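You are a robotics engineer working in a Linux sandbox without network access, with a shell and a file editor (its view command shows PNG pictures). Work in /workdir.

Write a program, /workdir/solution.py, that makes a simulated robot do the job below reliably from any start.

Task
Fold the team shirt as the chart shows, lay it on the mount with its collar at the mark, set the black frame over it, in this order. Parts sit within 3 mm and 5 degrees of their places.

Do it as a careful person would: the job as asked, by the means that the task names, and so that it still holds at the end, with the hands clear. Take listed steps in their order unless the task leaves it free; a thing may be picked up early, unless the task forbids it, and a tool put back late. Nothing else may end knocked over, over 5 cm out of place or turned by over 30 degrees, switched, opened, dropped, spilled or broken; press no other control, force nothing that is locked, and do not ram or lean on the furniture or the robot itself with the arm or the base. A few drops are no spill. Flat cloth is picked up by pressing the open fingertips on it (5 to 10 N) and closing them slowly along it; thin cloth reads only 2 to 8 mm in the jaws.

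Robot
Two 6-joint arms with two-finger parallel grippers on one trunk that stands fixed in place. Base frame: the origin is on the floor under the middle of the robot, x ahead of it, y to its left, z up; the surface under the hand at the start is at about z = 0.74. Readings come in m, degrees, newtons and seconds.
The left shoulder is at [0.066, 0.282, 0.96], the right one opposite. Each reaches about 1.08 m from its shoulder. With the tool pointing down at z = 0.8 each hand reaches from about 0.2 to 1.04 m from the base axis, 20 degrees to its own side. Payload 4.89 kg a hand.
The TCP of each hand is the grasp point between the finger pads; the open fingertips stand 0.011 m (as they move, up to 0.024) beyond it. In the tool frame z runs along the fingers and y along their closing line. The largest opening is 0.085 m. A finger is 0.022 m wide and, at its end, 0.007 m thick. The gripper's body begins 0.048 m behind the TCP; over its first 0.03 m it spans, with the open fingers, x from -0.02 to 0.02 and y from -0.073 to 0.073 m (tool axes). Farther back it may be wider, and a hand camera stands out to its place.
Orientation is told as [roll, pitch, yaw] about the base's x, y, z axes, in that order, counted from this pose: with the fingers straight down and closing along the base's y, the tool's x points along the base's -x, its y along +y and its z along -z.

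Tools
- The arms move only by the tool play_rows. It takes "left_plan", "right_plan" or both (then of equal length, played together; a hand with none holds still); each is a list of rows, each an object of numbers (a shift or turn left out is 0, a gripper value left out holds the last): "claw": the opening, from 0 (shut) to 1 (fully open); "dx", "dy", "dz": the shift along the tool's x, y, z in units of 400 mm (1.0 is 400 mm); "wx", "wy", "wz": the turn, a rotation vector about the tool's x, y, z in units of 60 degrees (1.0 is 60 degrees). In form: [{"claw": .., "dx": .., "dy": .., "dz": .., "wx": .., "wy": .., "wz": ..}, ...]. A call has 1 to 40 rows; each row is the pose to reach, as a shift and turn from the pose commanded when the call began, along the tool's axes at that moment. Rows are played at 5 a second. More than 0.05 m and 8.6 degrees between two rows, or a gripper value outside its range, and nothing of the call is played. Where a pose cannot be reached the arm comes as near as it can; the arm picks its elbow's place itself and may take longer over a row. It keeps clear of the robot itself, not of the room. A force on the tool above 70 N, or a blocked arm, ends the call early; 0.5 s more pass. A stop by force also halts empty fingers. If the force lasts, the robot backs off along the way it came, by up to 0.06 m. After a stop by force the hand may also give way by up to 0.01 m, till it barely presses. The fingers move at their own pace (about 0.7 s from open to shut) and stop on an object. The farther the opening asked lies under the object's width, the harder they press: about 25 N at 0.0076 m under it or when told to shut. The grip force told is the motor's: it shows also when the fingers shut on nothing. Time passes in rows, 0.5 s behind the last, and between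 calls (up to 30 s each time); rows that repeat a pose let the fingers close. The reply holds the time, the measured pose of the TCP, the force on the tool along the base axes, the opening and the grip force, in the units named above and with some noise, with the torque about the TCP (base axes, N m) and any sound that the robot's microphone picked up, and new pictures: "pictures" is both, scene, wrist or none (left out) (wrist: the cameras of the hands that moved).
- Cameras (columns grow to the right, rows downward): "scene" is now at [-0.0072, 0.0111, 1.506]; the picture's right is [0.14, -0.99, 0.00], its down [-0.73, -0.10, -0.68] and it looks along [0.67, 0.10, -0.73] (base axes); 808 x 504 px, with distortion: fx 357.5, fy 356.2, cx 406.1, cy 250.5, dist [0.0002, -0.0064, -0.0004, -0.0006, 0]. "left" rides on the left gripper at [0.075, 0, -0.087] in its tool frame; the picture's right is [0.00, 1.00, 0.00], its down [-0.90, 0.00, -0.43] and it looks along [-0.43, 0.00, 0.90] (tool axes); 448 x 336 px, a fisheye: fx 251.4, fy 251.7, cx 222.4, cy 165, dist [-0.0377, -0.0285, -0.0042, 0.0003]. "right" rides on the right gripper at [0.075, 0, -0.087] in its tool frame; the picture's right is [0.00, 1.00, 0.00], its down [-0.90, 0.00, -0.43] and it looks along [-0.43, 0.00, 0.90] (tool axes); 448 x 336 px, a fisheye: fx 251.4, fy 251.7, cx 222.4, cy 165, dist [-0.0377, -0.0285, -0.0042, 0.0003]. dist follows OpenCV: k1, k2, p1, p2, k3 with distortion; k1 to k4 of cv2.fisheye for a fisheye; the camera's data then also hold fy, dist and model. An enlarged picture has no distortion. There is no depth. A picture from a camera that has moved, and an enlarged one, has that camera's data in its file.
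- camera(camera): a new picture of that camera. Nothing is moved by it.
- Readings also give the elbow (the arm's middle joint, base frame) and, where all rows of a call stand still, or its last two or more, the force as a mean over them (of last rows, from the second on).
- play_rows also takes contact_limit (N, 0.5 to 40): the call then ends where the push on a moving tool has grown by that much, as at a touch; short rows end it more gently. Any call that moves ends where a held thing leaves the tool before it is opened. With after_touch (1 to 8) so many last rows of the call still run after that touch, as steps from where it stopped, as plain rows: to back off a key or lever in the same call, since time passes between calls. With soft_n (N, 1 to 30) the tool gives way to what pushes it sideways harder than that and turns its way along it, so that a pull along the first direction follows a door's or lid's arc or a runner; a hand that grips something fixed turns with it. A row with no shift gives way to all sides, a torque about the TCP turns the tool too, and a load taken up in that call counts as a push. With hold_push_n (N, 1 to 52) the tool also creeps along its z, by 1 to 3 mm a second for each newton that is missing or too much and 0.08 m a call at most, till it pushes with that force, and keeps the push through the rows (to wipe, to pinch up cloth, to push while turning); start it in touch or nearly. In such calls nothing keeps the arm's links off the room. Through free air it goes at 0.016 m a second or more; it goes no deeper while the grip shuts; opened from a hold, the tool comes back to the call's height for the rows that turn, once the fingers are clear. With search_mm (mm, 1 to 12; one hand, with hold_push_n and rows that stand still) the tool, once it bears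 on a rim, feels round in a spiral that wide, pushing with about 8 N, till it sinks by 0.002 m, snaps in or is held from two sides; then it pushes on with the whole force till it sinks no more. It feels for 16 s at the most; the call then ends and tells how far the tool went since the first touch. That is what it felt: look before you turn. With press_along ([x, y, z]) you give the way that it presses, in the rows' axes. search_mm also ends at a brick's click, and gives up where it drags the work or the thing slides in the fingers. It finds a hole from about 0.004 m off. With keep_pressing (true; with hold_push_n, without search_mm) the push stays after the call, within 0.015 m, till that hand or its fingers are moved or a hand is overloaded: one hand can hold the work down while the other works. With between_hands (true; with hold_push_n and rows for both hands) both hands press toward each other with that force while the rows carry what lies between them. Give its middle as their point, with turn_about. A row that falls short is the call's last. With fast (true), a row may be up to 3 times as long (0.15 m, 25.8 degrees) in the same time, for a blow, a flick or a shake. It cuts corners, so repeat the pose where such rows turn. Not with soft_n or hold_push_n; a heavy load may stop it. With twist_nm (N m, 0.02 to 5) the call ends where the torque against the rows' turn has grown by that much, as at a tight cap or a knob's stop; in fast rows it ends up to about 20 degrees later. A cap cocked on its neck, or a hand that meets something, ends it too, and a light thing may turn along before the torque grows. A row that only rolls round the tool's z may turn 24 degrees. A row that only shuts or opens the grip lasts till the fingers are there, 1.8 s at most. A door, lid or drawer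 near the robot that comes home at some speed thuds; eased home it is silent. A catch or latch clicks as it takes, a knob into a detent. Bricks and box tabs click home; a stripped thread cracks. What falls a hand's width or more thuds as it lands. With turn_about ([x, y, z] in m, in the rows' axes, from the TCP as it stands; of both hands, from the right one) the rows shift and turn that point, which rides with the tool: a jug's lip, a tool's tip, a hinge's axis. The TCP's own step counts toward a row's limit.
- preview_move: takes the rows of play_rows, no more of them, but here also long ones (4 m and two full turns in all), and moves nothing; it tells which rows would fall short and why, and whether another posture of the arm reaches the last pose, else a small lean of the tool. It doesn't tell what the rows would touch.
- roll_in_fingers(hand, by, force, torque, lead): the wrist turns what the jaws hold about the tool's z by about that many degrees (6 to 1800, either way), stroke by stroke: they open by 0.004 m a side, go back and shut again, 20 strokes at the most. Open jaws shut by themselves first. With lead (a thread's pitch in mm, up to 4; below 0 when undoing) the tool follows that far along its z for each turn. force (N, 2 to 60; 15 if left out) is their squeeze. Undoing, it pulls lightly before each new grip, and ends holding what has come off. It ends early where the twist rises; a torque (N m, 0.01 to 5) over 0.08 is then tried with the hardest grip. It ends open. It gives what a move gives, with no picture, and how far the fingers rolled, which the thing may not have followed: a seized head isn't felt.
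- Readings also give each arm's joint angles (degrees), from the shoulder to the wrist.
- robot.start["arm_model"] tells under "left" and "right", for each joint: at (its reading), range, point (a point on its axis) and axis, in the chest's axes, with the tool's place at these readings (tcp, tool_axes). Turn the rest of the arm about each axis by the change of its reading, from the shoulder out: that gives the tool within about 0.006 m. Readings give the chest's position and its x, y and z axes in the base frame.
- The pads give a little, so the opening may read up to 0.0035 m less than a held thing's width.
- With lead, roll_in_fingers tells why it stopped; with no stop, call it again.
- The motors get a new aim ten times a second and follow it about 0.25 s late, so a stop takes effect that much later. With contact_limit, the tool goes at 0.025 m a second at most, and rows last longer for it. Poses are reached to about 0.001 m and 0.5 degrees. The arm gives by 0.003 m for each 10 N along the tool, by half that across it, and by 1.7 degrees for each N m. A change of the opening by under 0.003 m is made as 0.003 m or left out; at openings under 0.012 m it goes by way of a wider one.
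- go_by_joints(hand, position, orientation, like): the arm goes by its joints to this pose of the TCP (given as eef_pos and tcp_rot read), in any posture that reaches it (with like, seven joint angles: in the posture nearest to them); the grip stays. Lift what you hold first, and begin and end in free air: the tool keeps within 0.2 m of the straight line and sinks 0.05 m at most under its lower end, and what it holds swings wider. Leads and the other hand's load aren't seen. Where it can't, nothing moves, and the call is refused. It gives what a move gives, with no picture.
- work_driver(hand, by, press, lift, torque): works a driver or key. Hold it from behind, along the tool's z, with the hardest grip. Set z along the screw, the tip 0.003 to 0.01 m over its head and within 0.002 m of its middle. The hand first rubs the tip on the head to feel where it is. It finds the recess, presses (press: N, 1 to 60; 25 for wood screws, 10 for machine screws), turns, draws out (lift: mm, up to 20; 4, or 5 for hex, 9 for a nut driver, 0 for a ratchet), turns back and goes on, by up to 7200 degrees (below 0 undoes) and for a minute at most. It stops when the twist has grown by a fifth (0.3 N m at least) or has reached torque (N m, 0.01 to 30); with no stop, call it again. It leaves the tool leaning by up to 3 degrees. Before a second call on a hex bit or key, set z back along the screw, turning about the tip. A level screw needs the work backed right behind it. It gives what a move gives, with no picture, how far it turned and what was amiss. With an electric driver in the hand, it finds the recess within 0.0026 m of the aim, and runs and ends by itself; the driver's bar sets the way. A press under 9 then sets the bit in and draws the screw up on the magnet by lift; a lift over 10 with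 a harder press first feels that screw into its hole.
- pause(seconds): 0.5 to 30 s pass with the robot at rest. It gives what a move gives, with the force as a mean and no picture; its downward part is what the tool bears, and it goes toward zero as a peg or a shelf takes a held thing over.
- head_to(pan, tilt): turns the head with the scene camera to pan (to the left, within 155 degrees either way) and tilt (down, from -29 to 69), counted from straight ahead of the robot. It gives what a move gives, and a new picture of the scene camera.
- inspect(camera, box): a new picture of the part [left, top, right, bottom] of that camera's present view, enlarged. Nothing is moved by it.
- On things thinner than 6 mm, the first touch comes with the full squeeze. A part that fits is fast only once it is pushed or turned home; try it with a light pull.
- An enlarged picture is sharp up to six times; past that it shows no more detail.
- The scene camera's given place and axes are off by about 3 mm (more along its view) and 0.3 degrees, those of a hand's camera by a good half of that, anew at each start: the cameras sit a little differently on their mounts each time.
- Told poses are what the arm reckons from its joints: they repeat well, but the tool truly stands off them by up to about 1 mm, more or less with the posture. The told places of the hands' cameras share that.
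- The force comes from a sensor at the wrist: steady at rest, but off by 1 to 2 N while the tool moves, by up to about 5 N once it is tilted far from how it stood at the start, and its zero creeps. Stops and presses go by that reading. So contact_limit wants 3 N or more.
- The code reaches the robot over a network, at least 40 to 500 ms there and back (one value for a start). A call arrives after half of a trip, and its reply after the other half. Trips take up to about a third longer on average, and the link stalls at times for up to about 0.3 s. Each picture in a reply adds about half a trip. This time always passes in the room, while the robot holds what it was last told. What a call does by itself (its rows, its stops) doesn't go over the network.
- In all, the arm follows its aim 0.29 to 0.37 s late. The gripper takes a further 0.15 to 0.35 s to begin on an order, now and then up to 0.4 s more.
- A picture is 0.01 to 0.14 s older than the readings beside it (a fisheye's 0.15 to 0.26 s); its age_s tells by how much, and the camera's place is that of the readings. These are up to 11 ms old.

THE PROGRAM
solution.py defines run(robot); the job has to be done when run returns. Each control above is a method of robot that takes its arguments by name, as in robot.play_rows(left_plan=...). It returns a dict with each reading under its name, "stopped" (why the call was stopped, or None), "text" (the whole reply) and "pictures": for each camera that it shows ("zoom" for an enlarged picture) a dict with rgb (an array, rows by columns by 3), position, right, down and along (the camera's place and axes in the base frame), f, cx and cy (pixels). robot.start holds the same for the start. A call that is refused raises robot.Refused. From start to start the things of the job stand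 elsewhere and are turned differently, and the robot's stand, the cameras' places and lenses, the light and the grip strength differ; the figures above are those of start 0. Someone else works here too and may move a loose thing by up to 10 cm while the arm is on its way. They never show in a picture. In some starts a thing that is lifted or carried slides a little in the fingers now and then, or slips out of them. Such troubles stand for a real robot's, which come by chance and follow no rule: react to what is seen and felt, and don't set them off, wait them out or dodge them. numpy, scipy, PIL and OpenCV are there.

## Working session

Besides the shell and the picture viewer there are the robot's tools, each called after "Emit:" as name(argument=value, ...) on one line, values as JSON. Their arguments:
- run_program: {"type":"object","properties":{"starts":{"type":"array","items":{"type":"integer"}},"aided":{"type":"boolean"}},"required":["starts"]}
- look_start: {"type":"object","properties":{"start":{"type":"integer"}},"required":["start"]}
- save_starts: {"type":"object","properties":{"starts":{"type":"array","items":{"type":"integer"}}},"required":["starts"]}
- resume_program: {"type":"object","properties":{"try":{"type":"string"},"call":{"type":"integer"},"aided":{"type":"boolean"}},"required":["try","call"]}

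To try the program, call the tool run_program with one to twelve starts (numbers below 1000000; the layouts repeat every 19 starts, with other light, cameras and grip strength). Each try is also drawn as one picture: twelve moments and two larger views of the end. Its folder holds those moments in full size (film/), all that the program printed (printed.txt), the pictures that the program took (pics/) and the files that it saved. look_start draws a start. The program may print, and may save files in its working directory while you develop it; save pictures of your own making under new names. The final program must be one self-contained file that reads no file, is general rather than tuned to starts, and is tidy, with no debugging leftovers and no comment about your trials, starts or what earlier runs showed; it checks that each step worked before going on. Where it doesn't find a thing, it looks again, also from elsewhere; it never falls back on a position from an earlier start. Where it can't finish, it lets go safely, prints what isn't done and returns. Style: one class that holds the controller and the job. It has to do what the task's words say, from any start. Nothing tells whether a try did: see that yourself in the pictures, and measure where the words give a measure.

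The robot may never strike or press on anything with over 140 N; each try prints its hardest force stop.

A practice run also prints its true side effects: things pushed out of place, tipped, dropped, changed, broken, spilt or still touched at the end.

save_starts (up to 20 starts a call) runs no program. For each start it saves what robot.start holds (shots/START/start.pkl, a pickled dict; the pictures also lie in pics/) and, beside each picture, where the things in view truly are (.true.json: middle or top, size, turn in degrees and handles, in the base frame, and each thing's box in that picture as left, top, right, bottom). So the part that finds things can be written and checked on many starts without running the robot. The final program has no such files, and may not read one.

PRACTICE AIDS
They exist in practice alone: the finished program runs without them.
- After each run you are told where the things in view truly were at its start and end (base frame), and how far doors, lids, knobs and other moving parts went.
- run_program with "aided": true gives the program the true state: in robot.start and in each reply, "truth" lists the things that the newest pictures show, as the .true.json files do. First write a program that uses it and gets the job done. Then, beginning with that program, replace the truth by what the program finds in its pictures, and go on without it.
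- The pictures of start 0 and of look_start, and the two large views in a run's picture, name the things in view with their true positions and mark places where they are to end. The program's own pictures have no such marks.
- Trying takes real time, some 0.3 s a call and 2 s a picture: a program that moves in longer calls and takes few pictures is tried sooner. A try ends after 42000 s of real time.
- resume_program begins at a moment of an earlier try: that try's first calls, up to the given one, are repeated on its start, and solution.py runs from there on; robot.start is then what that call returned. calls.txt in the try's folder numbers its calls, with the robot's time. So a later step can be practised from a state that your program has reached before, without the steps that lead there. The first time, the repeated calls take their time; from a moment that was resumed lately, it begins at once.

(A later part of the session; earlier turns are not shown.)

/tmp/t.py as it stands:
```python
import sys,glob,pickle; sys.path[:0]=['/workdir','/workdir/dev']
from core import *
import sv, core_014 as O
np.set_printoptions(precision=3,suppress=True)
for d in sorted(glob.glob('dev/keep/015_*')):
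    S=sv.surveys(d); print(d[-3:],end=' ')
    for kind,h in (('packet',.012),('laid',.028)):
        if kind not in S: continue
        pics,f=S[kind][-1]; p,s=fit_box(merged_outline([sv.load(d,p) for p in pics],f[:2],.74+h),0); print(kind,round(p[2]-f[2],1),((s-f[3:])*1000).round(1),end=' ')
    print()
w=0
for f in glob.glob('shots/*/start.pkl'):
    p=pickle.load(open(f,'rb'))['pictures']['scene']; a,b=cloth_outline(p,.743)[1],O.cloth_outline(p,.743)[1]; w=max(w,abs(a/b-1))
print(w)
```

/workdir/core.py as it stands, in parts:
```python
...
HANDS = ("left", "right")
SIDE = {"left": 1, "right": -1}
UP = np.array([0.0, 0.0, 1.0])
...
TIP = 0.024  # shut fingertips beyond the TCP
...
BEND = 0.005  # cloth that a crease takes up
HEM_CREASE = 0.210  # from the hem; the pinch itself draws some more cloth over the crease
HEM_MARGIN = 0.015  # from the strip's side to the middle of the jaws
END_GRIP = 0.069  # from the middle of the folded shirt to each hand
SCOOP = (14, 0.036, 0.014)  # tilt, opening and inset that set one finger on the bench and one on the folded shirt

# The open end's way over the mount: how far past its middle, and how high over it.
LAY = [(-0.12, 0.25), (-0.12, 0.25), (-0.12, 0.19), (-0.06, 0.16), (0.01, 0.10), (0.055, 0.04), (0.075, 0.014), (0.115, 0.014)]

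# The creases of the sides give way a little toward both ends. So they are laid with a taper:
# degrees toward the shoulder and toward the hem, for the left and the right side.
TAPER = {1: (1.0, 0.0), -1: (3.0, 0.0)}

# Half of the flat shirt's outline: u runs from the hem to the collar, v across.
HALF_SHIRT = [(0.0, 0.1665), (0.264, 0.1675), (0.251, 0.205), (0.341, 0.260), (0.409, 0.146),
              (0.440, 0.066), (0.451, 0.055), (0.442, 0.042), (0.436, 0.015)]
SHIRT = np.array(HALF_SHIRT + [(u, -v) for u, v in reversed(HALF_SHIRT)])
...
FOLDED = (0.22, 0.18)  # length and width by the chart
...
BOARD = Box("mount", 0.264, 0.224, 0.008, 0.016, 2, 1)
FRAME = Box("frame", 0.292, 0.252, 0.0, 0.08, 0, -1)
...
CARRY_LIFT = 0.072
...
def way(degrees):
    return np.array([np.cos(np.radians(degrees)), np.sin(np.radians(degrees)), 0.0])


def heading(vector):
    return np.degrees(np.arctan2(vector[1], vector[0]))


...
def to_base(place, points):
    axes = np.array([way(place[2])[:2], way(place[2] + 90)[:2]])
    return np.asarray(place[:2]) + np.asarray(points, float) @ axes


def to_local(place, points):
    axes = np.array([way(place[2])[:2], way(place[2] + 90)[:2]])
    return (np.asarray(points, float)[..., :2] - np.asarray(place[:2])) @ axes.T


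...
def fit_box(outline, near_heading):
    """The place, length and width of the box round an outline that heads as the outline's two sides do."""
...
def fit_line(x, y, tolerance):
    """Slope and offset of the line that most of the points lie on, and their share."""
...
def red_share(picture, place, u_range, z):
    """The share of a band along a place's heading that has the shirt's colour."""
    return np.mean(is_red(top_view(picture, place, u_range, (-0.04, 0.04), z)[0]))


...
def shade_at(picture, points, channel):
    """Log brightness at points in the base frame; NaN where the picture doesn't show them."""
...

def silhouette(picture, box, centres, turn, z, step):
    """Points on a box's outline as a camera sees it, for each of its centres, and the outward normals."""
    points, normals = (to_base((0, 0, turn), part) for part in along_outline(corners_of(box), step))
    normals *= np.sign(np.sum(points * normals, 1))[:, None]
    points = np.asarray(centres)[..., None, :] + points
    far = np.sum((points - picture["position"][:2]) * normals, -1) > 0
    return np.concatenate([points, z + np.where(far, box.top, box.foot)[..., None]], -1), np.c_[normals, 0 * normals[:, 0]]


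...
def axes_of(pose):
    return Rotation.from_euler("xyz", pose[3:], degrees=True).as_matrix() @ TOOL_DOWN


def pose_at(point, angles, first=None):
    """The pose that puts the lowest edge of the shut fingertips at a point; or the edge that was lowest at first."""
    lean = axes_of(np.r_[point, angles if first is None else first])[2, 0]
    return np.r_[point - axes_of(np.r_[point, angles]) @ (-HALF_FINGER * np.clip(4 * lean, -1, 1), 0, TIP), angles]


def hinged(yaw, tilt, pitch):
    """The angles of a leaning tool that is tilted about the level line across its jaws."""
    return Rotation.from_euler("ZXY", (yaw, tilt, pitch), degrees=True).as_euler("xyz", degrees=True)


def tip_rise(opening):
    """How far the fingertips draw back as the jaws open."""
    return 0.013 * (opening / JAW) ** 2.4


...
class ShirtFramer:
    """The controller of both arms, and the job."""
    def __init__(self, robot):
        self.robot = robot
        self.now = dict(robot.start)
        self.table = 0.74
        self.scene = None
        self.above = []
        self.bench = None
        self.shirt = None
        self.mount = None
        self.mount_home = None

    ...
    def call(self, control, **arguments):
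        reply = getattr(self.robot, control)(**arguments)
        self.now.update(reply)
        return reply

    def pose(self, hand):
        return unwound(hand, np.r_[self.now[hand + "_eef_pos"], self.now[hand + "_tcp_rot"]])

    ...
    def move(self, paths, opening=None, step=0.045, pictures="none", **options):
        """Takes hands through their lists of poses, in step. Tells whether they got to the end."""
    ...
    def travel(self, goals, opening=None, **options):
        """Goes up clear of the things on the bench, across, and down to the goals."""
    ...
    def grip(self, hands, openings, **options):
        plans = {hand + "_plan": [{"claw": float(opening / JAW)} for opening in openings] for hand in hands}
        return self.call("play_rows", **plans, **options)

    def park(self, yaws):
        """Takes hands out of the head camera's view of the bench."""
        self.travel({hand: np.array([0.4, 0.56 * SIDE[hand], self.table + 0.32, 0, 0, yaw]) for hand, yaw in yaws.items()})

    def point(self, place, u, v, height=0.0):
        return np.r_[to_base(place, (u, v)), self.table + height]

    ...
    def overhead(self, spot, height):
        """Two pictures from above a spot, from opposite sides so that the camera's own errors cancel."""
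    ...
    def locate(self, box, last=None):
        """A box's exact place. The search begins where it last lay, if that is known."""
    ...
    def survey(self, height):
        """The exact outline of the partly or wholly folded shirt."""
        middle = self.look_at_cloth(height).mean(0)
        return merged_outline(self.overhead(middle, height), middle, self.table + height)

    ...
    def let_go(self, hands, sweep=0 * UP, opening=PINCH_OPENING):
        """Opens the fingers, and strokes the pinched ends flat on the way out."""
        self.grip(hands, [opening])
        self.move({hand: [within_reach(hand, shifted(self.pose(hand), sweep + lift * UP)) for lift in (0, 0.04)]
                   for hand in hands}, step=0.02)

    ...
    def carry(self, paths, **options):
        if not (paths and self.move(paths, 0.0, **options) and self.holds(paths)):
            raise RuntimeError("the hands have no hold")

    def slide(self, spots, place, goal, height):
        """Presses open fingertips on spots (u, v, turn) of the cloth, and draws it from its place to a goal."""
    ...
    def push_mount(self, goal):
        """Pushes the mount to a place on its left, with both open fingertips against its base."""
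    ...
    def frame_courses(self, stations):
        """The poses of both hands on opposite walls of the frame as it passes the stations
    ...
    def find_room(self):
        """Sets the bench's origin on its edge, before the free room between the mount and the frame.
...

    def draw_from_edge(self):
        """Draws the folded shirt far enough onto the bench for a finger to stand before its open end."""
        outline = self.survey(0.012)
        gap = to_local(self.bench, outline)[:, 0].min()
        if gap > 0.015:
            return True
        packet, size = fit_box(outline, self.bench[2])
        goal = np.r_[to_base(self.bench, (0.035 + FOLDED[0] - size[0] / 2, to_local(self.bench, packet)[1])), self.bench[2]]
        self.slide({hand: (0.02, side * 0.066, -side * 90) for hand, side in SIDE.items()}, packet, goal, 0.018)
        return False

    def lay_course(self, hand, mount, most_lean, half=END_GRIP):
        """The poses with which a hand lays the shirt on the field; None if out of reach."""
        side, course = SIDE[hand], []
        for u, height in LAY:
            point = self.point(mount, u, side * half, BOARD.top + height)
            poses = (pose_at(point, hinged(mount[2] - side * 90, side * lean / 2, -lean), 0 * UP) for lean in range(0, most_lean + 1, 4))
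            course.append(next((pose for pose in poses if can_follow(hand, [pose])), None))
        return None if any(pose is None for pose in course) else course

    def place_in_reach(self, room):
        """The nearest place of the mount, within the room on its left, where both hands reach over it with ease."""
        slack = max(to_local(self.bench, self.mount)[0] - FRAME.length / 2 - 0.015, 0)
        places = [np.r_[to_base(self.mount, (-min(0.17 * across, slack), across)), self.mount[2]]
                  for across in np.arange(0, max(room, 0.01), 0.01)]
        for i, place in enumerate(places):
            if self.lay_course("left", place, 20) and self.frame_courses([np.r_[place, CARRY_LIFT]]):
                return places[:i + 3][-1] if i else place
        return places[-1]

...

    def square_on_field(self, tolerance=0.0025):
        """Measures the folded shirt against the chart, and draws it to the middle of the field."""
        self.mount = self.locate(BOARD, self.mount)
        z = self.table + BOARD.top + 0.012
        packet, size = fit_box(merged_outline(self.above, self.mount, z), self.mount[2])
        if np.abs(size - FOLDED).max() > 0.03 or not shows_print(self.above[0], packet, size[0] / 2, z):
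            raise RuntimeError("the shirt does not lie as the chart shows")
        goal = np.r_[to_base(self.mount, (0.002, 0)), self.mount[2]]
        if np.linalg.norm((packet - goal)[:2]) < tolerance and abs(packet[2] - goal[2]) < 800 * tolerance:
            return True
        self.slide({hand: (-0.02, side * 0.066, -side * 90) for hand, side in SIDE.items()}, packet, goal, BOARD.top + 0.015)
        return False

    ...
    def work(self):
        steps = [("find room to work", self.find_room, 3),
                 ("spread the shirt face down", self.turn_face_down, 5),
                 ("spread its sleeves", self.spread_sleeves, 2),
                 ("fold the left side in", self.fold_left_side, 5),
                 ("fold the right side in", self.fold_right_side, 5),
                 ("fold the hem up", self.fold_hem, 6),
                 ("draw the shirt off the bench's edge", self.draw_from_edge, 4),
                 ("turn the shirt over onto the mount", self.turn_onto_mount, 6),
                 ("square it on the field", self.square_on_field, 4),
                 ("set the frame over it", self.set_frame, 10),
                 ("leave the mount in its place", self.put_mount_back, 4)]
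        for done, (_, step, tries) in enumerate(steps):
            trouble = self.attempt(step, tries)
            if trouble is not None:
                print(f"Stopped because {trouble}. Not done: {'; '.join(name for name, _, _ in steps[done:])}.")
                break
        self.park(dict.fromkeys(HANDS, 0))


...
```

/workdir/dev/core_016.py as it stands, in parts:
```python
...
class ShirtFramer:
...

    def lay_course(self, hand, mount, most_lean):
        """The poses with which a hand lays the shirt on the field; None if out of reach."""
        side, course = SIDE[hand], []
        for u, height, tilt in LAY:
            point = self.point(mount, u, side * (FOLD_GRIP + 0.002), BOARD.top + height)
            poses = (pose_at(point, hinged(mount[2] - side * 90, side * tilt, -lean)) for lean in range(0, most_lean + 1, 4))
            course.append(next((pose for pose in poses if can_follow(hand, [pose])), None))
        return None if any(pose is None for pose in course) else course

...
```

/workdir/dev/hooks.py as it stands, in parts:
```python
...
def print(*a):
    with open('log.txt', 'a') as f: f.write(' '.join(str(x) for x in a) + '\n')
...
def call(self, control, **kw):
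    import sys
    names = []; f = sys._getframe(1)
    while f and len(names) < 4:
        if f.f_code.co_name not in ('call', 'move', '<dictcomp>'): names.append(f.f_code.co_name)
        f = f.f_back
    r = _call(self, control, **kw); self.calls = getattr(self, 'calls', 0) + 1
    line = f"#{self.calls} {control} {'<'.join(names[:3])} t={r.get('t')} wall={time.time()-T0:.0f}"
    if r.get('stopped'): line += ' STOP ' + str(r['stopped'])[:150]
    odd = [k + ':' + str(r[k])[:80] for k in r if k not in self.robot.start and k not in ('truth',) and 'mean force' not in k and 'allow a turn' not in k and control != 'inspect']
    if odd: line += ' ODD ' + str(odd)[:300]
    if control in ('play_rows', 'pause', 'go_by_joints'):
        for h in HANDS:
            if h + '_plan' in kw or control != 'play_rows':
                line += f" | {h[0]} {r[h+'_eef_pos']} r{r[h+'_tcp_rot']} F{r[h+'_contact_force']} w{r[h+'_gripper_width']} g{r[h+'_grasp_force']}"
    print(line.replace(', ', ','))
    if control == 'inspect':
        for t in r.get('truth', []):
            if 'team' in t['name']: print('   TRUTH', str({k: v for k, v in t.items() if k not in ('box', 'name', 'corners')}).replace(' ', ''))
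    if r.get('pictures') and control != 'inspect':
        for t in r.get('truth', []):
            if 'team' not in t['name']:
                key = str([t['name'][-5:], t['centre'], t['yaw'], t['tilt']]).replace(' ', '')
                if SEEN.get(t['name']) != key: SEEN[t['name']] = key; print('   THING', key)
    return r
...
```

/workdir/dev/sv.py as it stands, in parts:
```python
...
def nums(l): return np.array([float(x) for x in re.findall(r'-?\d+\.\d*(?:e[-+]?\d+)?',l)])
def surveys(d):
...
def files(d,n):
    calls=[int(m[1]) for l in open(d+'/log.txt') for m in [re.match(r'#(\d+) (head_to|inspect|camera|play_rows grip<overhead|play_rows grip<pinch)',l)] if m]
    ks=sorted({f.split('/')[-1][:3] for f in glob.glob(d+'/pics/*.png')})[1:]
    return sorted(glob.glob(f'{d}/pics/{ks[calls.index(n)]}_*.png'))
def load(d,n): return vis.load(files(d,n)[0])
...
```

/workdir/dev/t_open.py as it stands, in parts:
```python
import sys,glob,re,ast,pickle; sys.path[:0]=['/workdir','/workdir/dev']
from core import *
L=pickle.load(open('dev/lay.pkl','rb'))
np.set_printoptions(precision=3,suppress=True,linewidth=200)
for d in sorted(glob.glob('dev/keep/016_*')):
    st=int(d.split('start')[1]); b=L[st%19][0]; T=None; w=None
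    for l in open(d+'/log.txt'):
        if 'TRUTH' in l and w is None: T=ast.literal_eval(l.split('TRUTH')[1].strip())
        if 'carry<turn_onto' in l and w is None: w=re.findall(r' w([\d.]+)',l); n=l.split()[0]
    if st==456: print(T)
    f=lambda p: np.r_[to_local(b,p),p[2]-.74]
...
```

View /tmp/m.png

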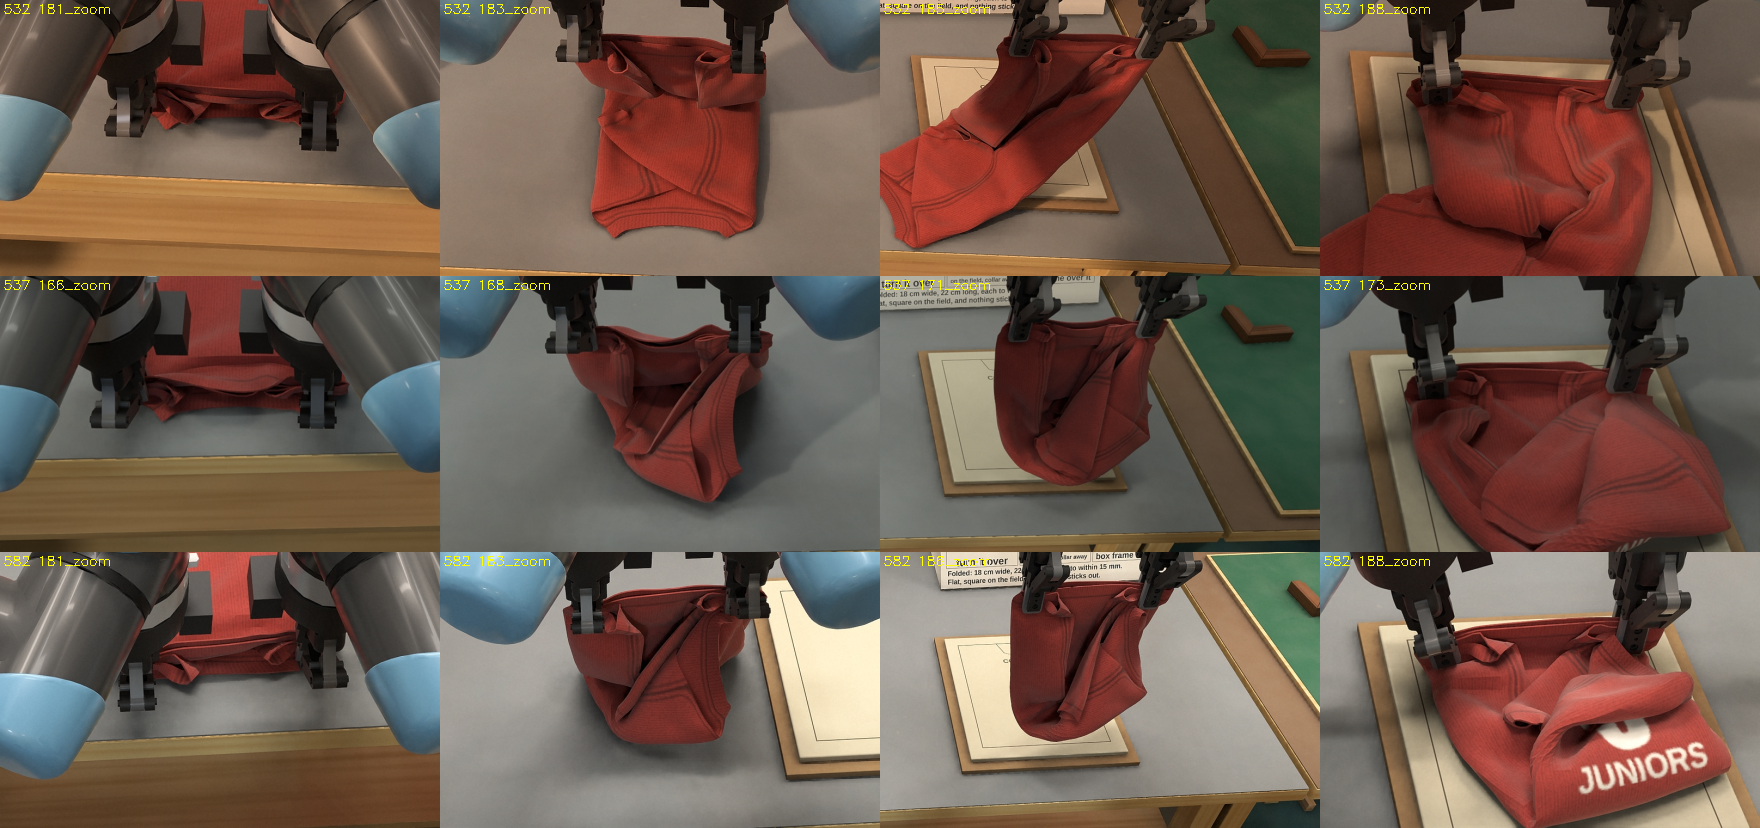

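```bash
cd /workdir && for s in 543 532 537 562 552 559 582 574 583 603 607; do echo $s $(grep 'press_and_shut' dev/keep/017_start$s/log.txt | tail -1 | cut -d'|' -f2-) ; done; sed -i 's/play_rows grip<overhead</play_rows (?:grip<)+overhead<?/; s/play_rows grip<overhead|play_rows grip<pinch/play_rows (?:grip<)+overhead|play_rows (?:grip<)+pinch/' dev/sv.py; sed -i 's/names\[:3\]/names[:4]/' dev/hooks.py; sed 's/016_/017_/; s/carry<turn_onto/snap/' dev/t_open.py > /tmp/t.py; python3 /tmp/t.py | cut -c1-4,30-
```

```text
543 l [0.6394,0.1002,0.767] r[14.0,-0.2,-96.2] F[-1.8,-0.8,6.4] w0.0035 g24.6 | r [0.6199,-0.043,0.7691] r[-14.5,-0.4,84.0] F[0.3,-0.7,7.7] w0.0046 g24.8
532 l [0.5224,0.0894,0.7693] r[14.6,-0.4,-92.6] F[1.6,-0.4,8.7] w0.0064 g14.8 | r [0.5111,-0.0447,0.769] r[-14.5,0.1,87.4] F[1.9,-1.0,8.2] w0.0044 g26.1
537 l [0.5407,0.1404,0.7696] r[14.6,-0.4,-91.4] F[0.6,0.0,7.4] w0.0059 g12.8 | r [0.539,-0.0011,0.7698] r[-14.5,-0.4,89.0] F[2.0,-0.4,8.8] w0.0068 g17.5
562 l [0.6435,0.0925,0.767] r[22.5,-0.1,-96.0] F[0.3,0.9,7.2] w0.0043 g35.9 | r [0.6208,-0.0442,0.768] r[-22.2,0.0,84.1] F[-1.7,0.7,5.1] w0.0043 g36.1
552 l [0.5668,0.022,0.7697] r[22.1,-0.4,-95.9] F[0.1,-1.2,7.6] w0.0048 g10.0 | r [0.5475,-0.1113,0.7676] r[-22.5,-0.3,84.2] F[-1.3,-0.2,6.8] w0.004 g34.8
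559 l [0.5359,0.1391,0.7683] r[22.3,0.1,-84.5] F[-0.6,2.3,6.0] w0.0044 g35.7 | r [0.5549,0.005,0.7709] r[-22.1,-0.4,95.6] F[-0.8,-0.9,6.2] w0.0059 g35.4
582 l [0.6182,0.0449,0.7682] r[20.7,-0.1,-86.9] F[1.9,1.5,8.1] w0.0064 g16.2 | r [0.6359,-0.0881,0.7687] r[-20.6,-0.1,93.3] F[2.4,0.3,9.3] w0.0088 g21.6
574 l [0.518,0.1287,0.7659] r[20.2,-0.1,-83.7] F[-0.6,1.4,7.0] w0.0032 g10.8 | r [0.5343,0.001,0.7666] r[-20.4,-0.1,96.6] F[0.4,0.3,7.3] w0.006 g14.2
583 l [0.4726,-0.0406,0.7673] r[20.2,-0.2,-88.1] F[-1.6,0.4,5.6] w0.0048 g7.7 | r [0.4801,-0.1723,0.7685] r[-20.4,-0.1,91.6] F[1.4,-0.3,8.4] w0.0071 g8.9
603 l [0.5484,0.0982,0.7684] r[8.4,-0.1,-83.4] F[0.4,-0.5,7.0] w0.0051 g24.0 | r [0.5589,-0.0517,0.7685] r[-8.6,-0.2,96.5] F[1.1,0.3,7.7] w0.0045 g34.8
607 l [0.5624,-0.0076,0.7699] r[8.3,-0.2,-88.0] F[0.7,-1.0,8.1] w0.0044 g21.9 | r [0.5702,-0.138,0.7712] r[-8.4,-0.1,92.0] F[1.1,-0.2,6.0] w0.0041 g21.3
532 1] neck [0.052 0.006 0.002] hem [0.041 0.033 0.002] [ 0.044 -0.019  0.003] top 0.771 []
537 neck [ 0.045 -0.019  0.002] hem [0.036 0.025 0.005] [ 0.044 -0.045  0.005] top 0.775 []
543 3] neck [0.048 0.222 0.002] hem [0.042 0.262 0.005] [0.027 0.206 0.001] top 0.775 []
552 9] neck [0.048 0.035 0.002] hem [0.053 0.054 0.007] [ 0.034 -0.006  0.002] top 0.771 []
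559 neck [ 0.059 -0.064  0.002] hem [ 0.046 -0.04   0.002] [ 0.056 -0.106  0.005] top 0.777 []
562 3] neck [0.052 0.227 0.002] hem [0.046 0.252 0.006] [0.041 0.2   0.005] top 0.772 []
574 neck [ 0.055 -0.055  0.002] hem [ 0.027 -0.021  0.004] [ 0.028 -0.079  0.002] top 0.772 []
582 6] neck [0.051 0.017 0.002] hem [0.045 0.04  0.003] [ 0.051 -0.025  0.005] top 0.778 []
583 9] neck [ 0.052 -0.005  0.002] hem [0.038 0.017 0.004] [ 0.042 -0.033  0.005] top 0.773 []
603 neck [ 0.053 -0.046  0.002] hem [ 0.031 -0.004  0.002] [ 0.032 -0.072  0.004] top 0.774 []
604 neck [ 0.052 -0.17   0.002] hem [ 0.033 -0.144  0.002] [ 0.036 -0.201  0.009] top 0.77 None
607 1] neck [0.055 0.015 0.002] hem [0.043 0.038 0.002] [ 0.041 -0.014  0.008] top 0.775 []
```

```bash
cd /workdir && python3 dev/mont.py 4 440 $(for s in 543 532 537 562 552 559 582 574 583 603 607; do k=$(grep 'inspect' dev/keep/017_start$s/log.txt | grep -n snap | head -1 | cut -d: -f1); echo 17:$s:zoom:$((k-2)); done) 17:604:zoom:-1
```

```text
(no output)
```

View /tmp/m.png

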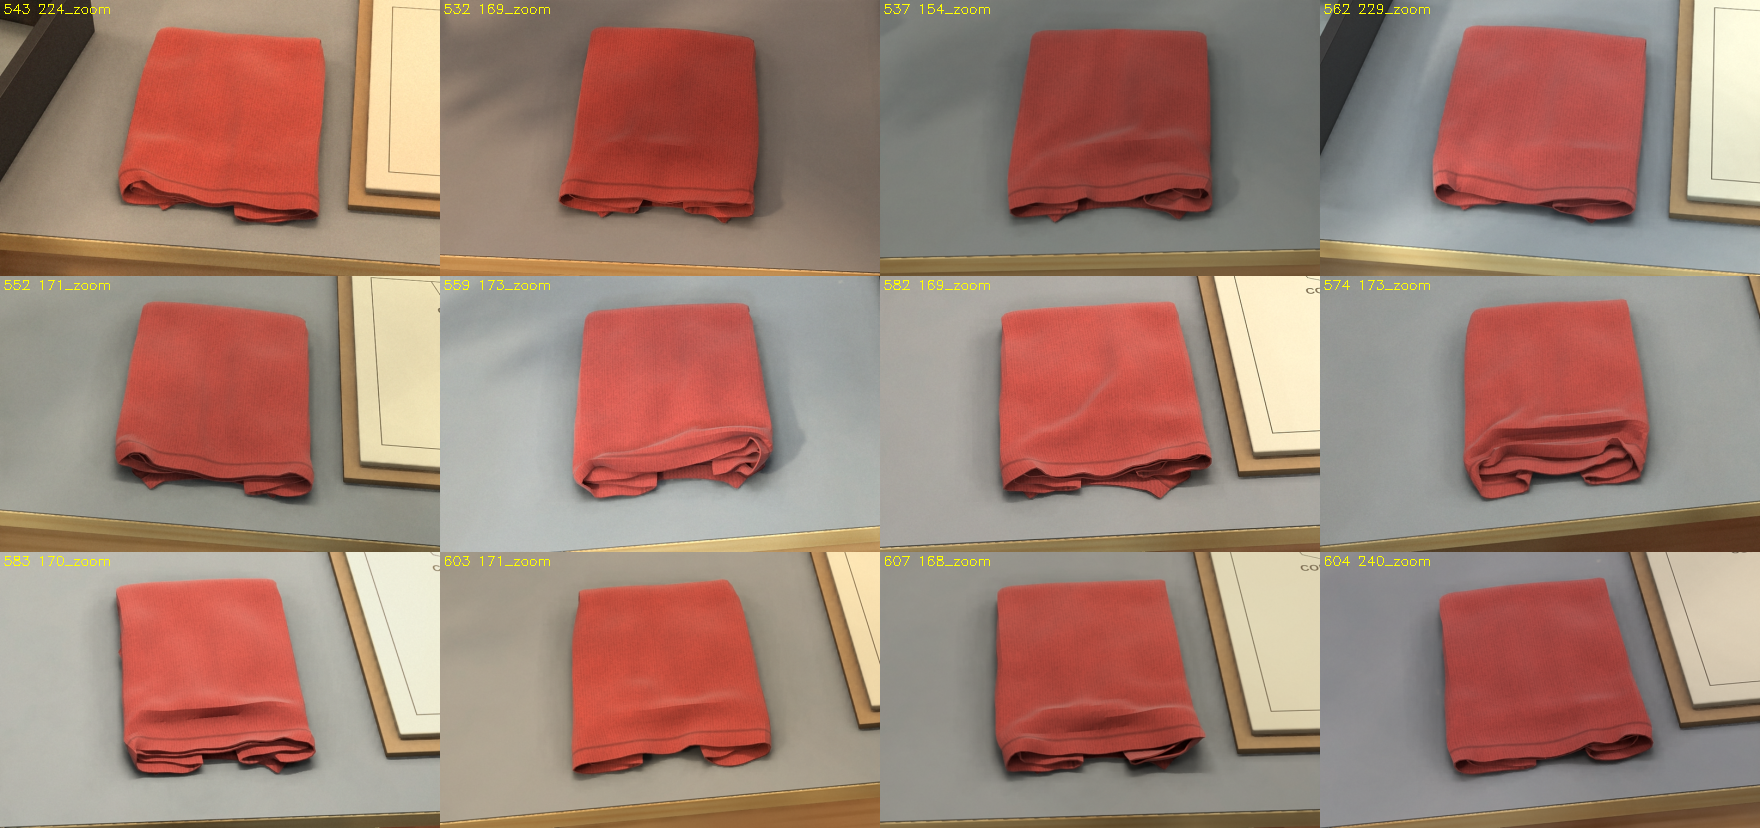

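```bash
cd /workdir && cat > dev/t_neck.py <<'E'
import sys,glob,re,ast,pickle; sys.path[:0]=['/workdir','/workdir/dev']
from core import *
from sv import nums
L=pickle.load(open('dev/lay.pkl','rb'))
np.set_printoptions(precision=0,suppress=True,linewidth=200)
for d in sorted(glob.glob('dev/keep/01[67]_*')):
    st=int(d.split('start')[1]); b=L[st%19][0]; T=None; S=None;P=[]; last=''
    for l in open(d+'/log.txt'):
        if 'TRUTH' in l: T=ast.literal_eval(l.split('TRUTH')[1].strip())
        if l[0]=='#': last=l
        if 'FIT' in l and 'overhead' in last:
            f=nums(l)
            if f[3]>.38: S=(f,T)
            else: P.append((f,T))
        if 'snap' in l or 'carry<turn_onto' in l: break
    f,T=S; g,U=P[0]; h,V=P[-1]
    n=lambda f,T: (f[3]/2-to_local(f,T['neck'])[0])*1000
    print(st,'strip',f[3:5]*1000,'turn %.1f'%(f[2]-b[2]),'e',to_local(b,T['neck'])[:1]*1000,'neck to hem %.0f v %.0f'%(n(f,T),to_local(f,T['neck'])[1]*1000),'moved',(to_local(b,U['neck'])-to_local(b,T['neck']))*1000,
      'packet',g[3:5]*1000,'neck to fold %.0f'%n(g,U),'later',h[3:5]*1000,'%.0f'%n(h,V))
E
python3 dev/t_neck.py
```

```text
456 strip [451. 172.] turn -2.8 e [23.] neck to hem 438 v 2 moved [16.  5.] packet [222. 185.] neck to fold 200 later [219. 184.] 199
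457 strip [445. 173.] turn -2.0 e [3.] neck to hem 435 v -1 moved [14.  6.] packet [224. 186.] neck to fold 201 later [221. 185.] 200
461 strip [447. 174.] turn 0.2 e [26.] neck to hem 435 v -8 moved [12.  3.] packet [219. 184.] neck to fold 202 later [217. 182.] 202
464 strip [447. 172.] turn -3.0 e [20.] neck to hem 436 v -1 moved [13.  3.] packet [218. 186.] neck to fold 201 later [215. 184.] 200
467 strip [447. 174.] turn -2.0 e [-21.] neck to hem 429 v -26 moved [7. 2.] packet [218. 184.] neck to fold 205 later [216. 182.] 203
471 strip [421. 171.] turn -2.0 e [-29.] neck to hem 413 v 2 moved [10. -0.] packet [214. 183.] neck to fold 182 later [212. 180.] 181
478 strip [442. 167.] turn -2.4 e [20.] neck to hem 434 v 2 moved [10.  2.] packet [217. 180.] neck to fold 205 later [215. 178.] 204
479 strip [443. 170.] turn -0.4 e [13.] neck to hem 435 v 7 moved [18. -2.] packet [225. 178.] neck to fold 202 later [223. 176.] 202
486 strip [429. 191.] turn 0.9 e [-28.] neck to hem 417 v -20 moved [ 4. -1.] packet [212. 189.] neck to fold 184 later [210. 187.] 183
487 strip [438. 178.] turn -0.3 e [-24.] neck to hem 423 v -7 moved [  4. -12.] packet [220. 188.] neck to fold 195 later [217. 186.] 194
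489 strip [442. 176.] turn -3.2 e [-13.] neck to hem 432 v -3 moved [14. -2.] packet [223. 184.] neck to fold 198 later [220. 182.] 197
493 strip [448. 174.] turn -0.9 e [-1.] neck to hem 436 v -5 moved [14.  2.] packet [223. 179.] neck to fold 199 later [221. 176.] 199
532 strip [449. 174.] turn -0.7 e [22.] neck to hem 439 v -2 moved [10. -1.] packet [222. 184.] neck to fold 206 later [220. 181.] 205
537 strip [444. 181.] turn -1.1 e [27.] neck to hem 438 v -11 moved [18.  1.] packet [220. 188.] neck to fold 205 later [218. 186.] 204
543 strip [436. 176.] turn 1.1 e [-25.] neck to hem 421 v -11 moved [8. 4.] packet [222. 184.] neck to fold 192 later [222. 182.] 202
552 strip [446. 173.] turn -1.1 e [3.] neck to hem 436 v 1 moved [15.  4.] packet [225. 183.] neck to fold 207 later [219. 181.] 206
559 strip [452. 176.] turn 2.2 e [6.] neck to hem 440 v 3 moved [19.  0.] packet [217. 183.] neck to fold 203 later [216. 182.] 203
562 strip [435. 177.] turn 2.4 e [-27.] neck to hem 423 v -2 moved [9. 5.] packet [223. 189.] neck to fold 193 later [220. 183.] 206
574 strip [449. 172.] turn -0.6 e [15.] neck to hem 439 v -4 moved [17.  1.] packet [227. 182.] neck to fold 196 later [224. 180.] 195
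582 strip [435. 174.] turn 1.5 e [-26.] neck to hem 430 v 4 moved [10.  3.] packet [223. 185.] neck to fold 200 later [220. 182.] 208
583 strip [442. 171.] turn 2.5 e [14.] neck to hem 432 v -2 moved [8. 5.] packet [218. 174.] neck to fold 202 later [214. 172.] 201
603 strip [448. 178.] turn -2.3 e [7.] neck to hem 437 v -7 moved [17.  1.] packet [225. 186.] neck to fold 199 later [221. 184.] 196
604 strip [436. 170.] turn -0.9 e [-30.] neck to hem 427 v 2 moved [11.  1.] packet [222. 184.] neck to fold 196 later [219. 182.] 201
607 strip [451. 172.] turn -0.3 e [1.] neck to hem 439 v 2 moved [16.  2.] packet [223. 186.] neck to fold 205 later [217. 185.] 202
```

```bash
cd /workdir && cp core.py dev/core_017.py && python3 - <<'E'
s=open('core.py').read()
def rep(a,b):
    global s
    assert s.count(a)==1,(s.count(a),a)
    s=s.replace(a,b)
rep("HEM_CREASE = 0.210","HEM_CREASE = 0.204")
rep(s[s.index("END_GRIP = 0.069"):s.index("# The creases of the sides give way")],
'''END_GRIP = 0.069  # from the middle of the folded shirt to each hand
FOLD_TO_NECK = 0.209
OVERHANG = 0.025  # of the shoulders over the bench's edge, where they are taken
SCOOP_TILT = 60

# A lower fingertip's way up under the overhang: how far behind the bench's edge, how high, and the opening.
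SCOOP = [(-0.08, -0.03, 0.075), (-0.007, -0.03, 0.075), (-0.007, -0.003, 0.075),
         (-0.007, 0.0, 0.05), (-0.007, 0.002, 0.028), (-0.006, 0.003, 0.0)]

# The open end's way over the mount: how far past its middle, and how high over it.
LAY = [(-0.12, 0.25), (-0.12, 0.25), (-0.12, 0.19), (-0.06, 0.16), (0.01, 0.10), (0.058, 0.04), (0.08, 0.014), (0.115, 0.014)]

''')
rep('''def silhouette(''','''def refine_bench_edge(picture, edge, z):
    """The bench's edge close to a place on it, as a hand camera shows it on both sides of the folded shirt."""
    u, v = np.arange(-0.03, 0.03, 0.0005), np.r_[-0.17:-0.1:0.002, 0.102:0.172:0.002]
    points = to_base(edge, np.stack(np.meshgrid(u, v, indexing="ij"), -1))
    shades = shade_at(picture, np.dstack([points, np.full(points.shape[:2], z)]), 2)
    rises = np.nan_to_num(shades[6:] - shades[:-6])
    seen = rises.max(0) > 0.15
    if not (seen[v < 0].any() and seen[v > 0].any()):
        raise RuntimeError("the bench's edge is not under the hand's camera")
    slope, offset, _ = fit_line(v[seen], u[rises.argmax(0) + 3][seen], 0.0015)
    return np.r_[to_base(edge, (offset, 0)), edge[2] - np.degrees(np.arctan(slope))]


def silhouette(''')
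open('core.py','w').write(s)
E
cat > dev/t_edge.py <<'E'
import sys,glob,re,ast,pickle; sys.path[:0]=['/workdir','/workdir/dev']
from core import *
import sv,vis
L=pickle.load(open('dev/lay.pkl','rb'))
for d in sorted(glob.glob('dev/keep/01[67]_*')):
    st=int(d.split('start')[1]); b=L[st%19][0]; M=L[st%19][3]; out=[]
    for pics,f in sv.surveys(d).get('packet',[]):
        e=np.r_[to_base(b,(.008,to_local(b,f)[1])),b[2]+.5]; r=[]
        for n in pics:
            try: x=refine_bench_edge(sv.load(d,n),e,.74); r.append((to_local(b,x)[0]*1000,x[2]-b[2]))
            except RuntimeError: r.append((np.nan,np.nan))
        out.append('e%.0f: %.1f,%.1f %.1f,%.1f'%(to_local(b,f)[0]*1000,r[0][0],r[1][0],r[0][1],r[1][1]))
    print(st,st%19,' | '.join(out))
E
python3 dev/t_edge.py
```

```text
456 0 e127: -8.3,-6.2 -0.3,-0.0 | e127: -7.1,-8.5 0.4,-0.3 | e127: -8.4,-7.9 -0.4,0.6
457 1 e107: -0.8,nan -0.5,nan | e107: -0.5,-1.4 -0.6,0.2 | e107: -0.8,1.5 -0.6,-0.8
461 5 e131: -0.7,-1.8 -0.1,0.0 | e131: -1.1,-1.4 -0.1,-0.1
464 8 e125: -11.7,-5.3 2.1,0.1 | e126: -5.4,-6.7 -0.0,-0.1
467 11 e83: -4.5,-0.9 -0.3,-0.4 | e83: -4.9,-1.5 -0.3,-0.3 | e83: -1.2,-4.7 -0.3,-0.2 | e83: -4.8,-1.2 -0.2,-0.3
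471 15 e57: -6.7,-7.5 0.2,0.1 | e57: -6.7,-7.7 0.2,0.1 | e57: -7.9,-6.8 0.0,0.2
478 3 e126: -0.4,-6.2 -0.4,-0.5 | e126: -6.5,-0.5 -0.5,-0.3
479 4 e120: -1.1,-6.5 -0.0,-0.2 | e120: -6.9,-1.0 -0.2,-0.1
486 11 e55: -6.2,-2.4 0.1,0.0 | e55: -6.1,-2.3 0.1,0.0 | e54: -2.4,-5.9 0.0,0.1
487 12 e64: -5.0,1.8 0.0,0.0 | e64: -5.4,1.8 0.0,0.1 | e64: -5.2,1.6 -0.0,0.0
489 14 e88: -4.1,-6.3 -0.0,0.0 | e88: -4.7,-6.2 0.1,0.0 | e88: -6.1,-4.3 0.1,0.0
493 18 e101: -1.2,-5.0 -0.2,0.0 | e101: -1.3,-5.1 -0.2,-0.0 | e101: -1.2,-5.0 -0.1,0.0
532 0 
537 5 
543 11 
552 1 
559 8 
562 11 
574 4 
582 12 
583 13 
603 14 
604 15 
607 18 
```

```bash
cd /workdir && python3 - <<'E'
s=open('core.py').read()
def rep(a,b):
    global s
    assert s.count(a)==1,(s.count(a),a)
    s=s.replace(a,b)
rep(s[s.index("    u, v = np.arange(-0.03, 0.03, 0.0005), np.r_"):s.index("def silhouette(")],
'''    ends = []
    for side in (1, -1):
        cells = np.moveaxis(np.mgrid[-0.03:0.03:0.0005, 0.11:0.14:0.002], 0, -1) * (1, side)
        shades = shade_at(picture, np.dstack([to_base(edge, cells), np.full(cells.shape[:2], z)]), 2)
        rises = np.nan_to_num(np.exp(shades[8:]) - np.exp(shades[:-8])).mean(1)
        if rises.max() < 4:
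            raise RuntimeError("the bench's edge is not under the hand's camera")
        ends.append(to_base(edge, cells[rises.argmax() + 4].mean(0)))
    return np.r_[np.mean(ends, 0), heading(ends[0] - ends[1]) - 90]


''')
rep(s[s.index("    def draw_from_edge"):s.index("    def lay_course")],'')
rep(s[s.index("    def place_in_reach"):s.index("    def square_on_field")],
'''    def place_in_reach(self):
        """The nearest place to the mount's left where both hands would reach over it with ease."""
        slack = max(to_local(self.bench, self.mount)[0] - FRAME.length / 2 - 0.03, 0)
        places = [np.r_[to_base(self.mount, (-min(0.17 * across, slack), across)), self.mount[2]]
                  for across in np.arange(0, 0.6, 0.01)]
        for place in places:
            if self.lay_course("left", place, 20) and self.frame_courses([np.r_[place, CARRY_LIFT]]):
                return place
        raise RuntimeError("the mount stands out of reach")

    def draw_over_edge(self):
        """Draws the folded shirt, clear of the mount's way, till its open end stands out over the bench's edge."""
        if self.mount is None:
            self.mount = self.locate(BOARD)
        packet, size = fit_box(self.survey(0.012), self.bench[2])
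        near = np.r_[to_base(self.bench, (0, to_local(self.bench, packet)[1])), self.bench[2]]
        self.edge = np.mean([refine_bench_edge(picture, near, self.table) for picture in self.above], 0)
        packet[:2] = to_base(packet, (size[0] / 2 - FOLDED[0] / 2, 0))
        across = to_local(self.edge, self.place_in_reach())[1] + (FRAME.width + FOLDED[1]) / 2 + 0.045
        goal = np.r_[to_base(self.edge, (FOLD_TO_NECK - OVERHANG - FOLDED[0] / 2, max(across, 0))), self.edge[2]]
        if np.all(np.abs(to_local(goal, packet)) < (0.004, 0.012)) and abs(packet[2] - goal[2]) < 2.5:
            self.edge[:2] = to_base(self.edge, (0, to_local(self.edge, to_base(packet, (-0.08, 0)))[1]))
            return True
        self.slide({hand: (-0.015, side * 0.066, -side * 90) for hand, side in SIDE.items()}, packet, goal, 0.018)
        return False

    def bring_mount_in_reach(self):
        self.mount = self.locate(BOARD, self.mount)
        goal = self.place_in_reach()
        if np.linalg.norm((goal - self.mount)[:2]) < 0.005:
            return True
        self.mount_home = self.mount if self.mount_home is None else self.mount_home
        self.push_mount(np.r_[to_base(goal, (0, 0.015)), goal[2]])
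        return False

    def scoop_pose(self, hand, behind, height, opening):
        """The pose that has the lower fingertip at a spot of the bench's edge, before a shoulder."""
        angles = hinged(self.edge[2] - SIDE[hand] * 90, SIDE[hand] * SCOOP_TILT, -SCOOP_LEAN)
        _, closing, along = axes_of(np.r_[0 * UP, angles]).T
        tip = self.point(self.edge, behind, SIDE[hand] * END_GRIP, height)
        return np.r_[tip + SIDE[hand] * closing * opening / 2 - along * (TIP - tip_rise(opening)), angles]

    def turn_onto_mount(self):
        """Lifts the folded shirt by its open end and lays it on the field, fold first, which turns it over."""
        if red_share(self.above[0], self.mount, (-0.09, 0.09), self.table + BOARD.top) > 0.4:
            return True
        self.park({hand: -90 * side for hand, side in SIDE.items()})
        self.travel({hand: self.scoop_pose(hand, *SCOOP[0]) for hand in HANDS}, SCOOP[0][2])
        for stage in SCOOP[1:]:
            self.move({hand: [self.scoop_pose(hand, *stage)] for hand in HANDS}, stage[2], step=0.015, contact_limit=10)
        self.grip(HANDS, [0.0])
        paths = {hand: [pose_at(self.point(self.edge, u, side * END_GRIP, height), hinged(self.edge[2] - side * 90, side * tilt, 0))
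                        for u, height, tilt in ((0.0, 0.05, SCOOP_TILT), (0.06, 0.15, 35), (0.13, 0.26, 0))]
                 + self.lay_course(hand, self.mount, 20)[:-1] for hand, side in SIDE.items()}
        self.carry(paths, step=0.035)
        self.let_go(HANDS, (LAY[-1][0] - LAY[-2][0]) * way(self.mount[2]), 0.05)
        self.mount = self.locate(BOARD, self.mount)
        return False

''')
rep("most_lean, half=END_GRIP):","most_lean):")
rep("self.point(mount, u, side * half, BOARD.top + height)","self.point(mount, u, side * END_GRIP, BOARD.top + height)")
rep("SCOOP_TILT = 60\n","SCOOP_TILT = 60\nSCOOP_LEAN = 0\n")
rep('''("draw the shirt off the bench's edge", self.draw_from_edge, 4),''','''("draw the shirt over the bench's edge", self.draw_over_edge, 5),
                 ("bring the mount within reach", self.bring_mount_in_reach, 5),''')
rep('''        self.shirt = None
        self.mount = None''','''        self.edge = None
        self.shirt = None
        self.mount = None''')
open('core.py','w').write(s)
E
sed -i 's/01\[67\]_/016_/' dev/t_edge.py; python3 dev/t_edge.py
cat > dev/x8.py <<'E'
def dev(robot):
    global SCOOP_TILT, SCOOP_LEAN
    j = ShirtFramer(robot)
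    j.drag_frame = lambda *a: None
    j.locate = lambda *a: a[1]
    j.find_room()
    near = np.r_[to_base(j.bench, (0, -j.bench[1] + (.06 if VAR % 2 else 0))), j.bench[2]]
    j.overhead(to_base(near, (.08, 0)), .012)
    ends = [refine_bench_edge(p, near, j.table) for p in j.above]; print('EDGE', near, ends)
    j.edge = np.mean(ends, 0)
    j.park({hand: -90 * side for hand, side in SIDE.items()})
    for SCOOP_TILT, SCOOP_LEAN in ((40, 0), (50, 0), (60, 0), (70, 0), (80, 0), (60, 15), (70, 15), (80, 15), (50, 0)):
        ok = j.move({h: [j.scoop_pose(h, -.06, .1 if SCOOP_TILT == 40 else -.03, .075)] for h in HANDS}, .075)
        print('TRY', SCOOP_TILT, SCOOP_LEAN, ok, j.now['left_joint angles'], j.now['right_joint angles'])
    j.call('head_to', pan=0, tilt=60)
    for h in HANDS:
        j.move({h: [j.scoop_pose(h, -.012, -.008, .075)]})
        p = j.scoop_pose(h, 0, -.008, .075)
        j.move({h: [j.scoop_pose(h, .01, -.008, .075)]}, step=.001, contact_limit=3)
        print('TOUCH', h, to_local(np.r_[p[:2], j.edge[2]], j.pose(h)), j.now[h + '_contact_force'])
        j.move({h: [j.scoop_pose(h, -.012, -.008, .075), j.scoop_pose(h, -.012, -.03, .075)]})
        p = j.scoop_pose(h, 0, -.03, .075)
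        j.move({h: [j.scoop_pose(h, .01, -.03, .075)]}, step=.002, contact_limit=3)
        print('LOW', h, to_local(np.r_[p[:2], j.edge[2]], j.pose(h)), j.now[h + '_contact_force'])
        j.move({h: [j.scoop_pose(h, -.03, -.03, .075)]})
E
./mk x8
```

```text
456 0 e127: -7.5,-5.2 -0.2,-0.1 | e127: -5.7,-7.7 0.2,-0.3 | e127: -7.5,-6.2 -0.2,0.4
457 1 e107: 0.0,2.0 -0.4,-0.9 | e107: 0.5,-9.0 -0.4,4.2 | e107: 0.0,-8.5 -0.4,4.2
461 5 e131: 0.0,-1.2 0.0,0.2 | e131: -0.2,-0.5 0.2,0.0
464 8 e125: -10.5,-4.5 2.1,0.3 | e126: -4.7,-5.7 0.2,-0.1
467 11 e83: -3.7,-0.2 -0.1,-0.3 | e83: -4.0,-1.0 0.0,-0.2 | e83: -0.5,-4.0 -0.2,0.0 | e83: -4.0,-0.5 0.0,-0.2
471 15 e57: -5.7,-6.5 0.2,0.3 | e57: -6.0,-6.5 0.0,0.3 | e57: -6.7,-6.0 0.2,0.3
478 3 e126: 0.5,-5.5 -0.4,-0.4 | e126: -5.7,0.3 -0.5,-0.3
479 4 e120: -0.2,-5.7 -0.1,-0.1 | e120: -6.2,-0.2 -0.1,-0.1
486 11 e55: -5.7,-1.7 0.2,0.2 | e55: -5.7,-1.7 0.2,0.2 | e54: -1.7,-5.5 0.2,0.0
487 12 e64: -4.2,2.5 0.2,0.0 | e64: -4.7,2.3 0.2,-0.1 | e64: -4.5,2.0 0.0,0.0
489 14 e88: -3.5,-5.5 0.0,0.3 | e88: -4.0,-5.5 0.0,0.3 | e88: -5.2,-4.0 0.2,0.0
493 18 e101: -0.2,-4.0 -0.1,0.0 | e101: -0.5,-4.2 -0.2,-0.1 | e101: -0.2,-4.0 -0.1,0.0
```

Emit:
run_program(starts=[621,630,615,639], aided=true)

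```text
start 621: the program ran to its end; ended at 56 s after 35 calls; force stops 0; side effects: none; picture: runs/018_start621/film.png
truly, at the start (base frame, m): red team shirt middle [0.692, -0.099, 0.742], its own corners (two of the hem, then the upper outer ends) [[0.446, 0.047, 0.742], [0.475, -0.285, 0.742], [0.828, -0.341, 0.743], [0.784, 0.162, 0.743]], the middle of its top edge [0.894, -0.082, 0.742], 100% lying open; black box frame middle [0.656, 0.374, 0.78], turned 154.0 degrees; shirt mount middle [0.652, -0.531, 0.748], turned -88.0 degrees
truly, at the end (base frame, m): red team shirt middle [0.692, -0.099, 0.742], its own corners (two of the hem, then the upper outer ends) [[0.446, 0.047, 0.742], [0.475, -0.285, 0.742], [0.828, -0.341, 0.743], [0.784, 0.162, 0.743]], the middle of its top edge [0.894, -0.082, 0.742], 100% lying open; black box frame middle [0.656, 0.374, 0.78], turned 154.0 degrees

start 630: the program ran to its end; ended at 73 s after 35 calls; force stops 0; side effects: none; picture: runs/018_start630/film.png
truly, at the start (base frame, m): red team shirt middle [0.712, 0.017, 0.742], its own corners (two of the hem, then the upper outer ends) [[0.481, 0.186, 0.742], [0.478, -0.147, 0.742], [0.824, -0.236, 0.743], [0.829, 0.268, 0.743]], the middle of its top edge [0.914, 0.015, 0.742], 100% lying open; black box frame middle [0.698, 0.44, 0.78], turned 83.0 degrees; shirt mount middle [0.631, -0.409, 0.748], turned -94.0 degrees
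truly, at the end (base frame, m): red team shirt middle [0.712, 0.017, 0.742], its own corners (two of the hem, then the upper outer ends) [[0.481, 0.186, 0.742], [0.478, -0.147, 0.742], [0.824, -0.236, 0.743], [0.829, 0.268, 0.743]], the middle of its top edge [0.914, 0.015, 0.742], 100% lying open; black box frame middle [0.698, 0.44, 0.78], turned 83.0 degrees; shirt mount middle [0.631, -0.409, 0.748], turned -94.0 degrees

start 615: the program ran to its end; ended at 64 s after 35 calls; force stops 0; side effects: none; picture: runs/018_start615/film.png
truly, at the start (base frame, m): red team shirt middle [0.725, 0.11, 0.742], its own corners (two of the hem, then the upper outer ends) [[0.469, 0.235, 0.742], [0.525, -0.093, 0.742], [0.881, -0.119, 0.743], [0.796, 0.378, 0.743]], the middle of its top edge [0.925, 0.144, 0.742], 100% lying open; black box frame middle [0.605, 0.569, 0.78], turned -118.0 degrees; shirt mount middle [0.722, -0.323, 0.748], turned -83.0 degrees
truly, at the end (base frame, m): red team shirt middle [0.725, 0.11, 0.742], its own corners (two of the hem, then the upper outer ends) [[0.469, 0.235, 0.742], [0.525, -0.093, 0.742], [0.881, -0.119, 0.743], [0.796, 0.378, 0.743]], the middle of its top edge [0.925, 0.144, 0.742], 100% lying open; black box frame middle [0.605, 0.569, 0.78], turned -118.0 degrees; shirt mount middle [0.722, -0.323, 0.748], turned -83.0 degrees

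start 639: the program ran to its end; ended at 70 s after 35 calls; force stops 0; side effects: none; picture: runs/018_start639/film.png
truly, at the start (base frame, m): red team shirt middle [0.823, -0.032, 0.742], its own corners (two of the hem, then the upper outer ends) [[0.573, 0.108, 0.742], [0.611, -0.223, 0.742], [0.965, -0.269, 0.743], [0.908, 0.232, 0.743]], the middle of its top edge [1.024, -0.009, 0.742], 100% lying open; black box frame middle [0.821, 0.475, 0.78], turned -50.0 degrees; shirt mount middle [0.808, -0.428, 0.748], turned -87.0 degrees
truly, at the end (base frame, m): red team shirt middle [0.823, -0.032, 0.742], its own corners (two of the hem, then the upper outer ends) [[0.573, 0.108, 0.742], [0.611, -0.223, 0.742], [0.965, -0.269, 0.743], [0.908, 0.232, 0.743]], the middle of its top edge [1.024, -0.009, 0.742], 100% lying open; black box frame middle [0.821, 0.475, 0.78], turned -50.0 degrees
```

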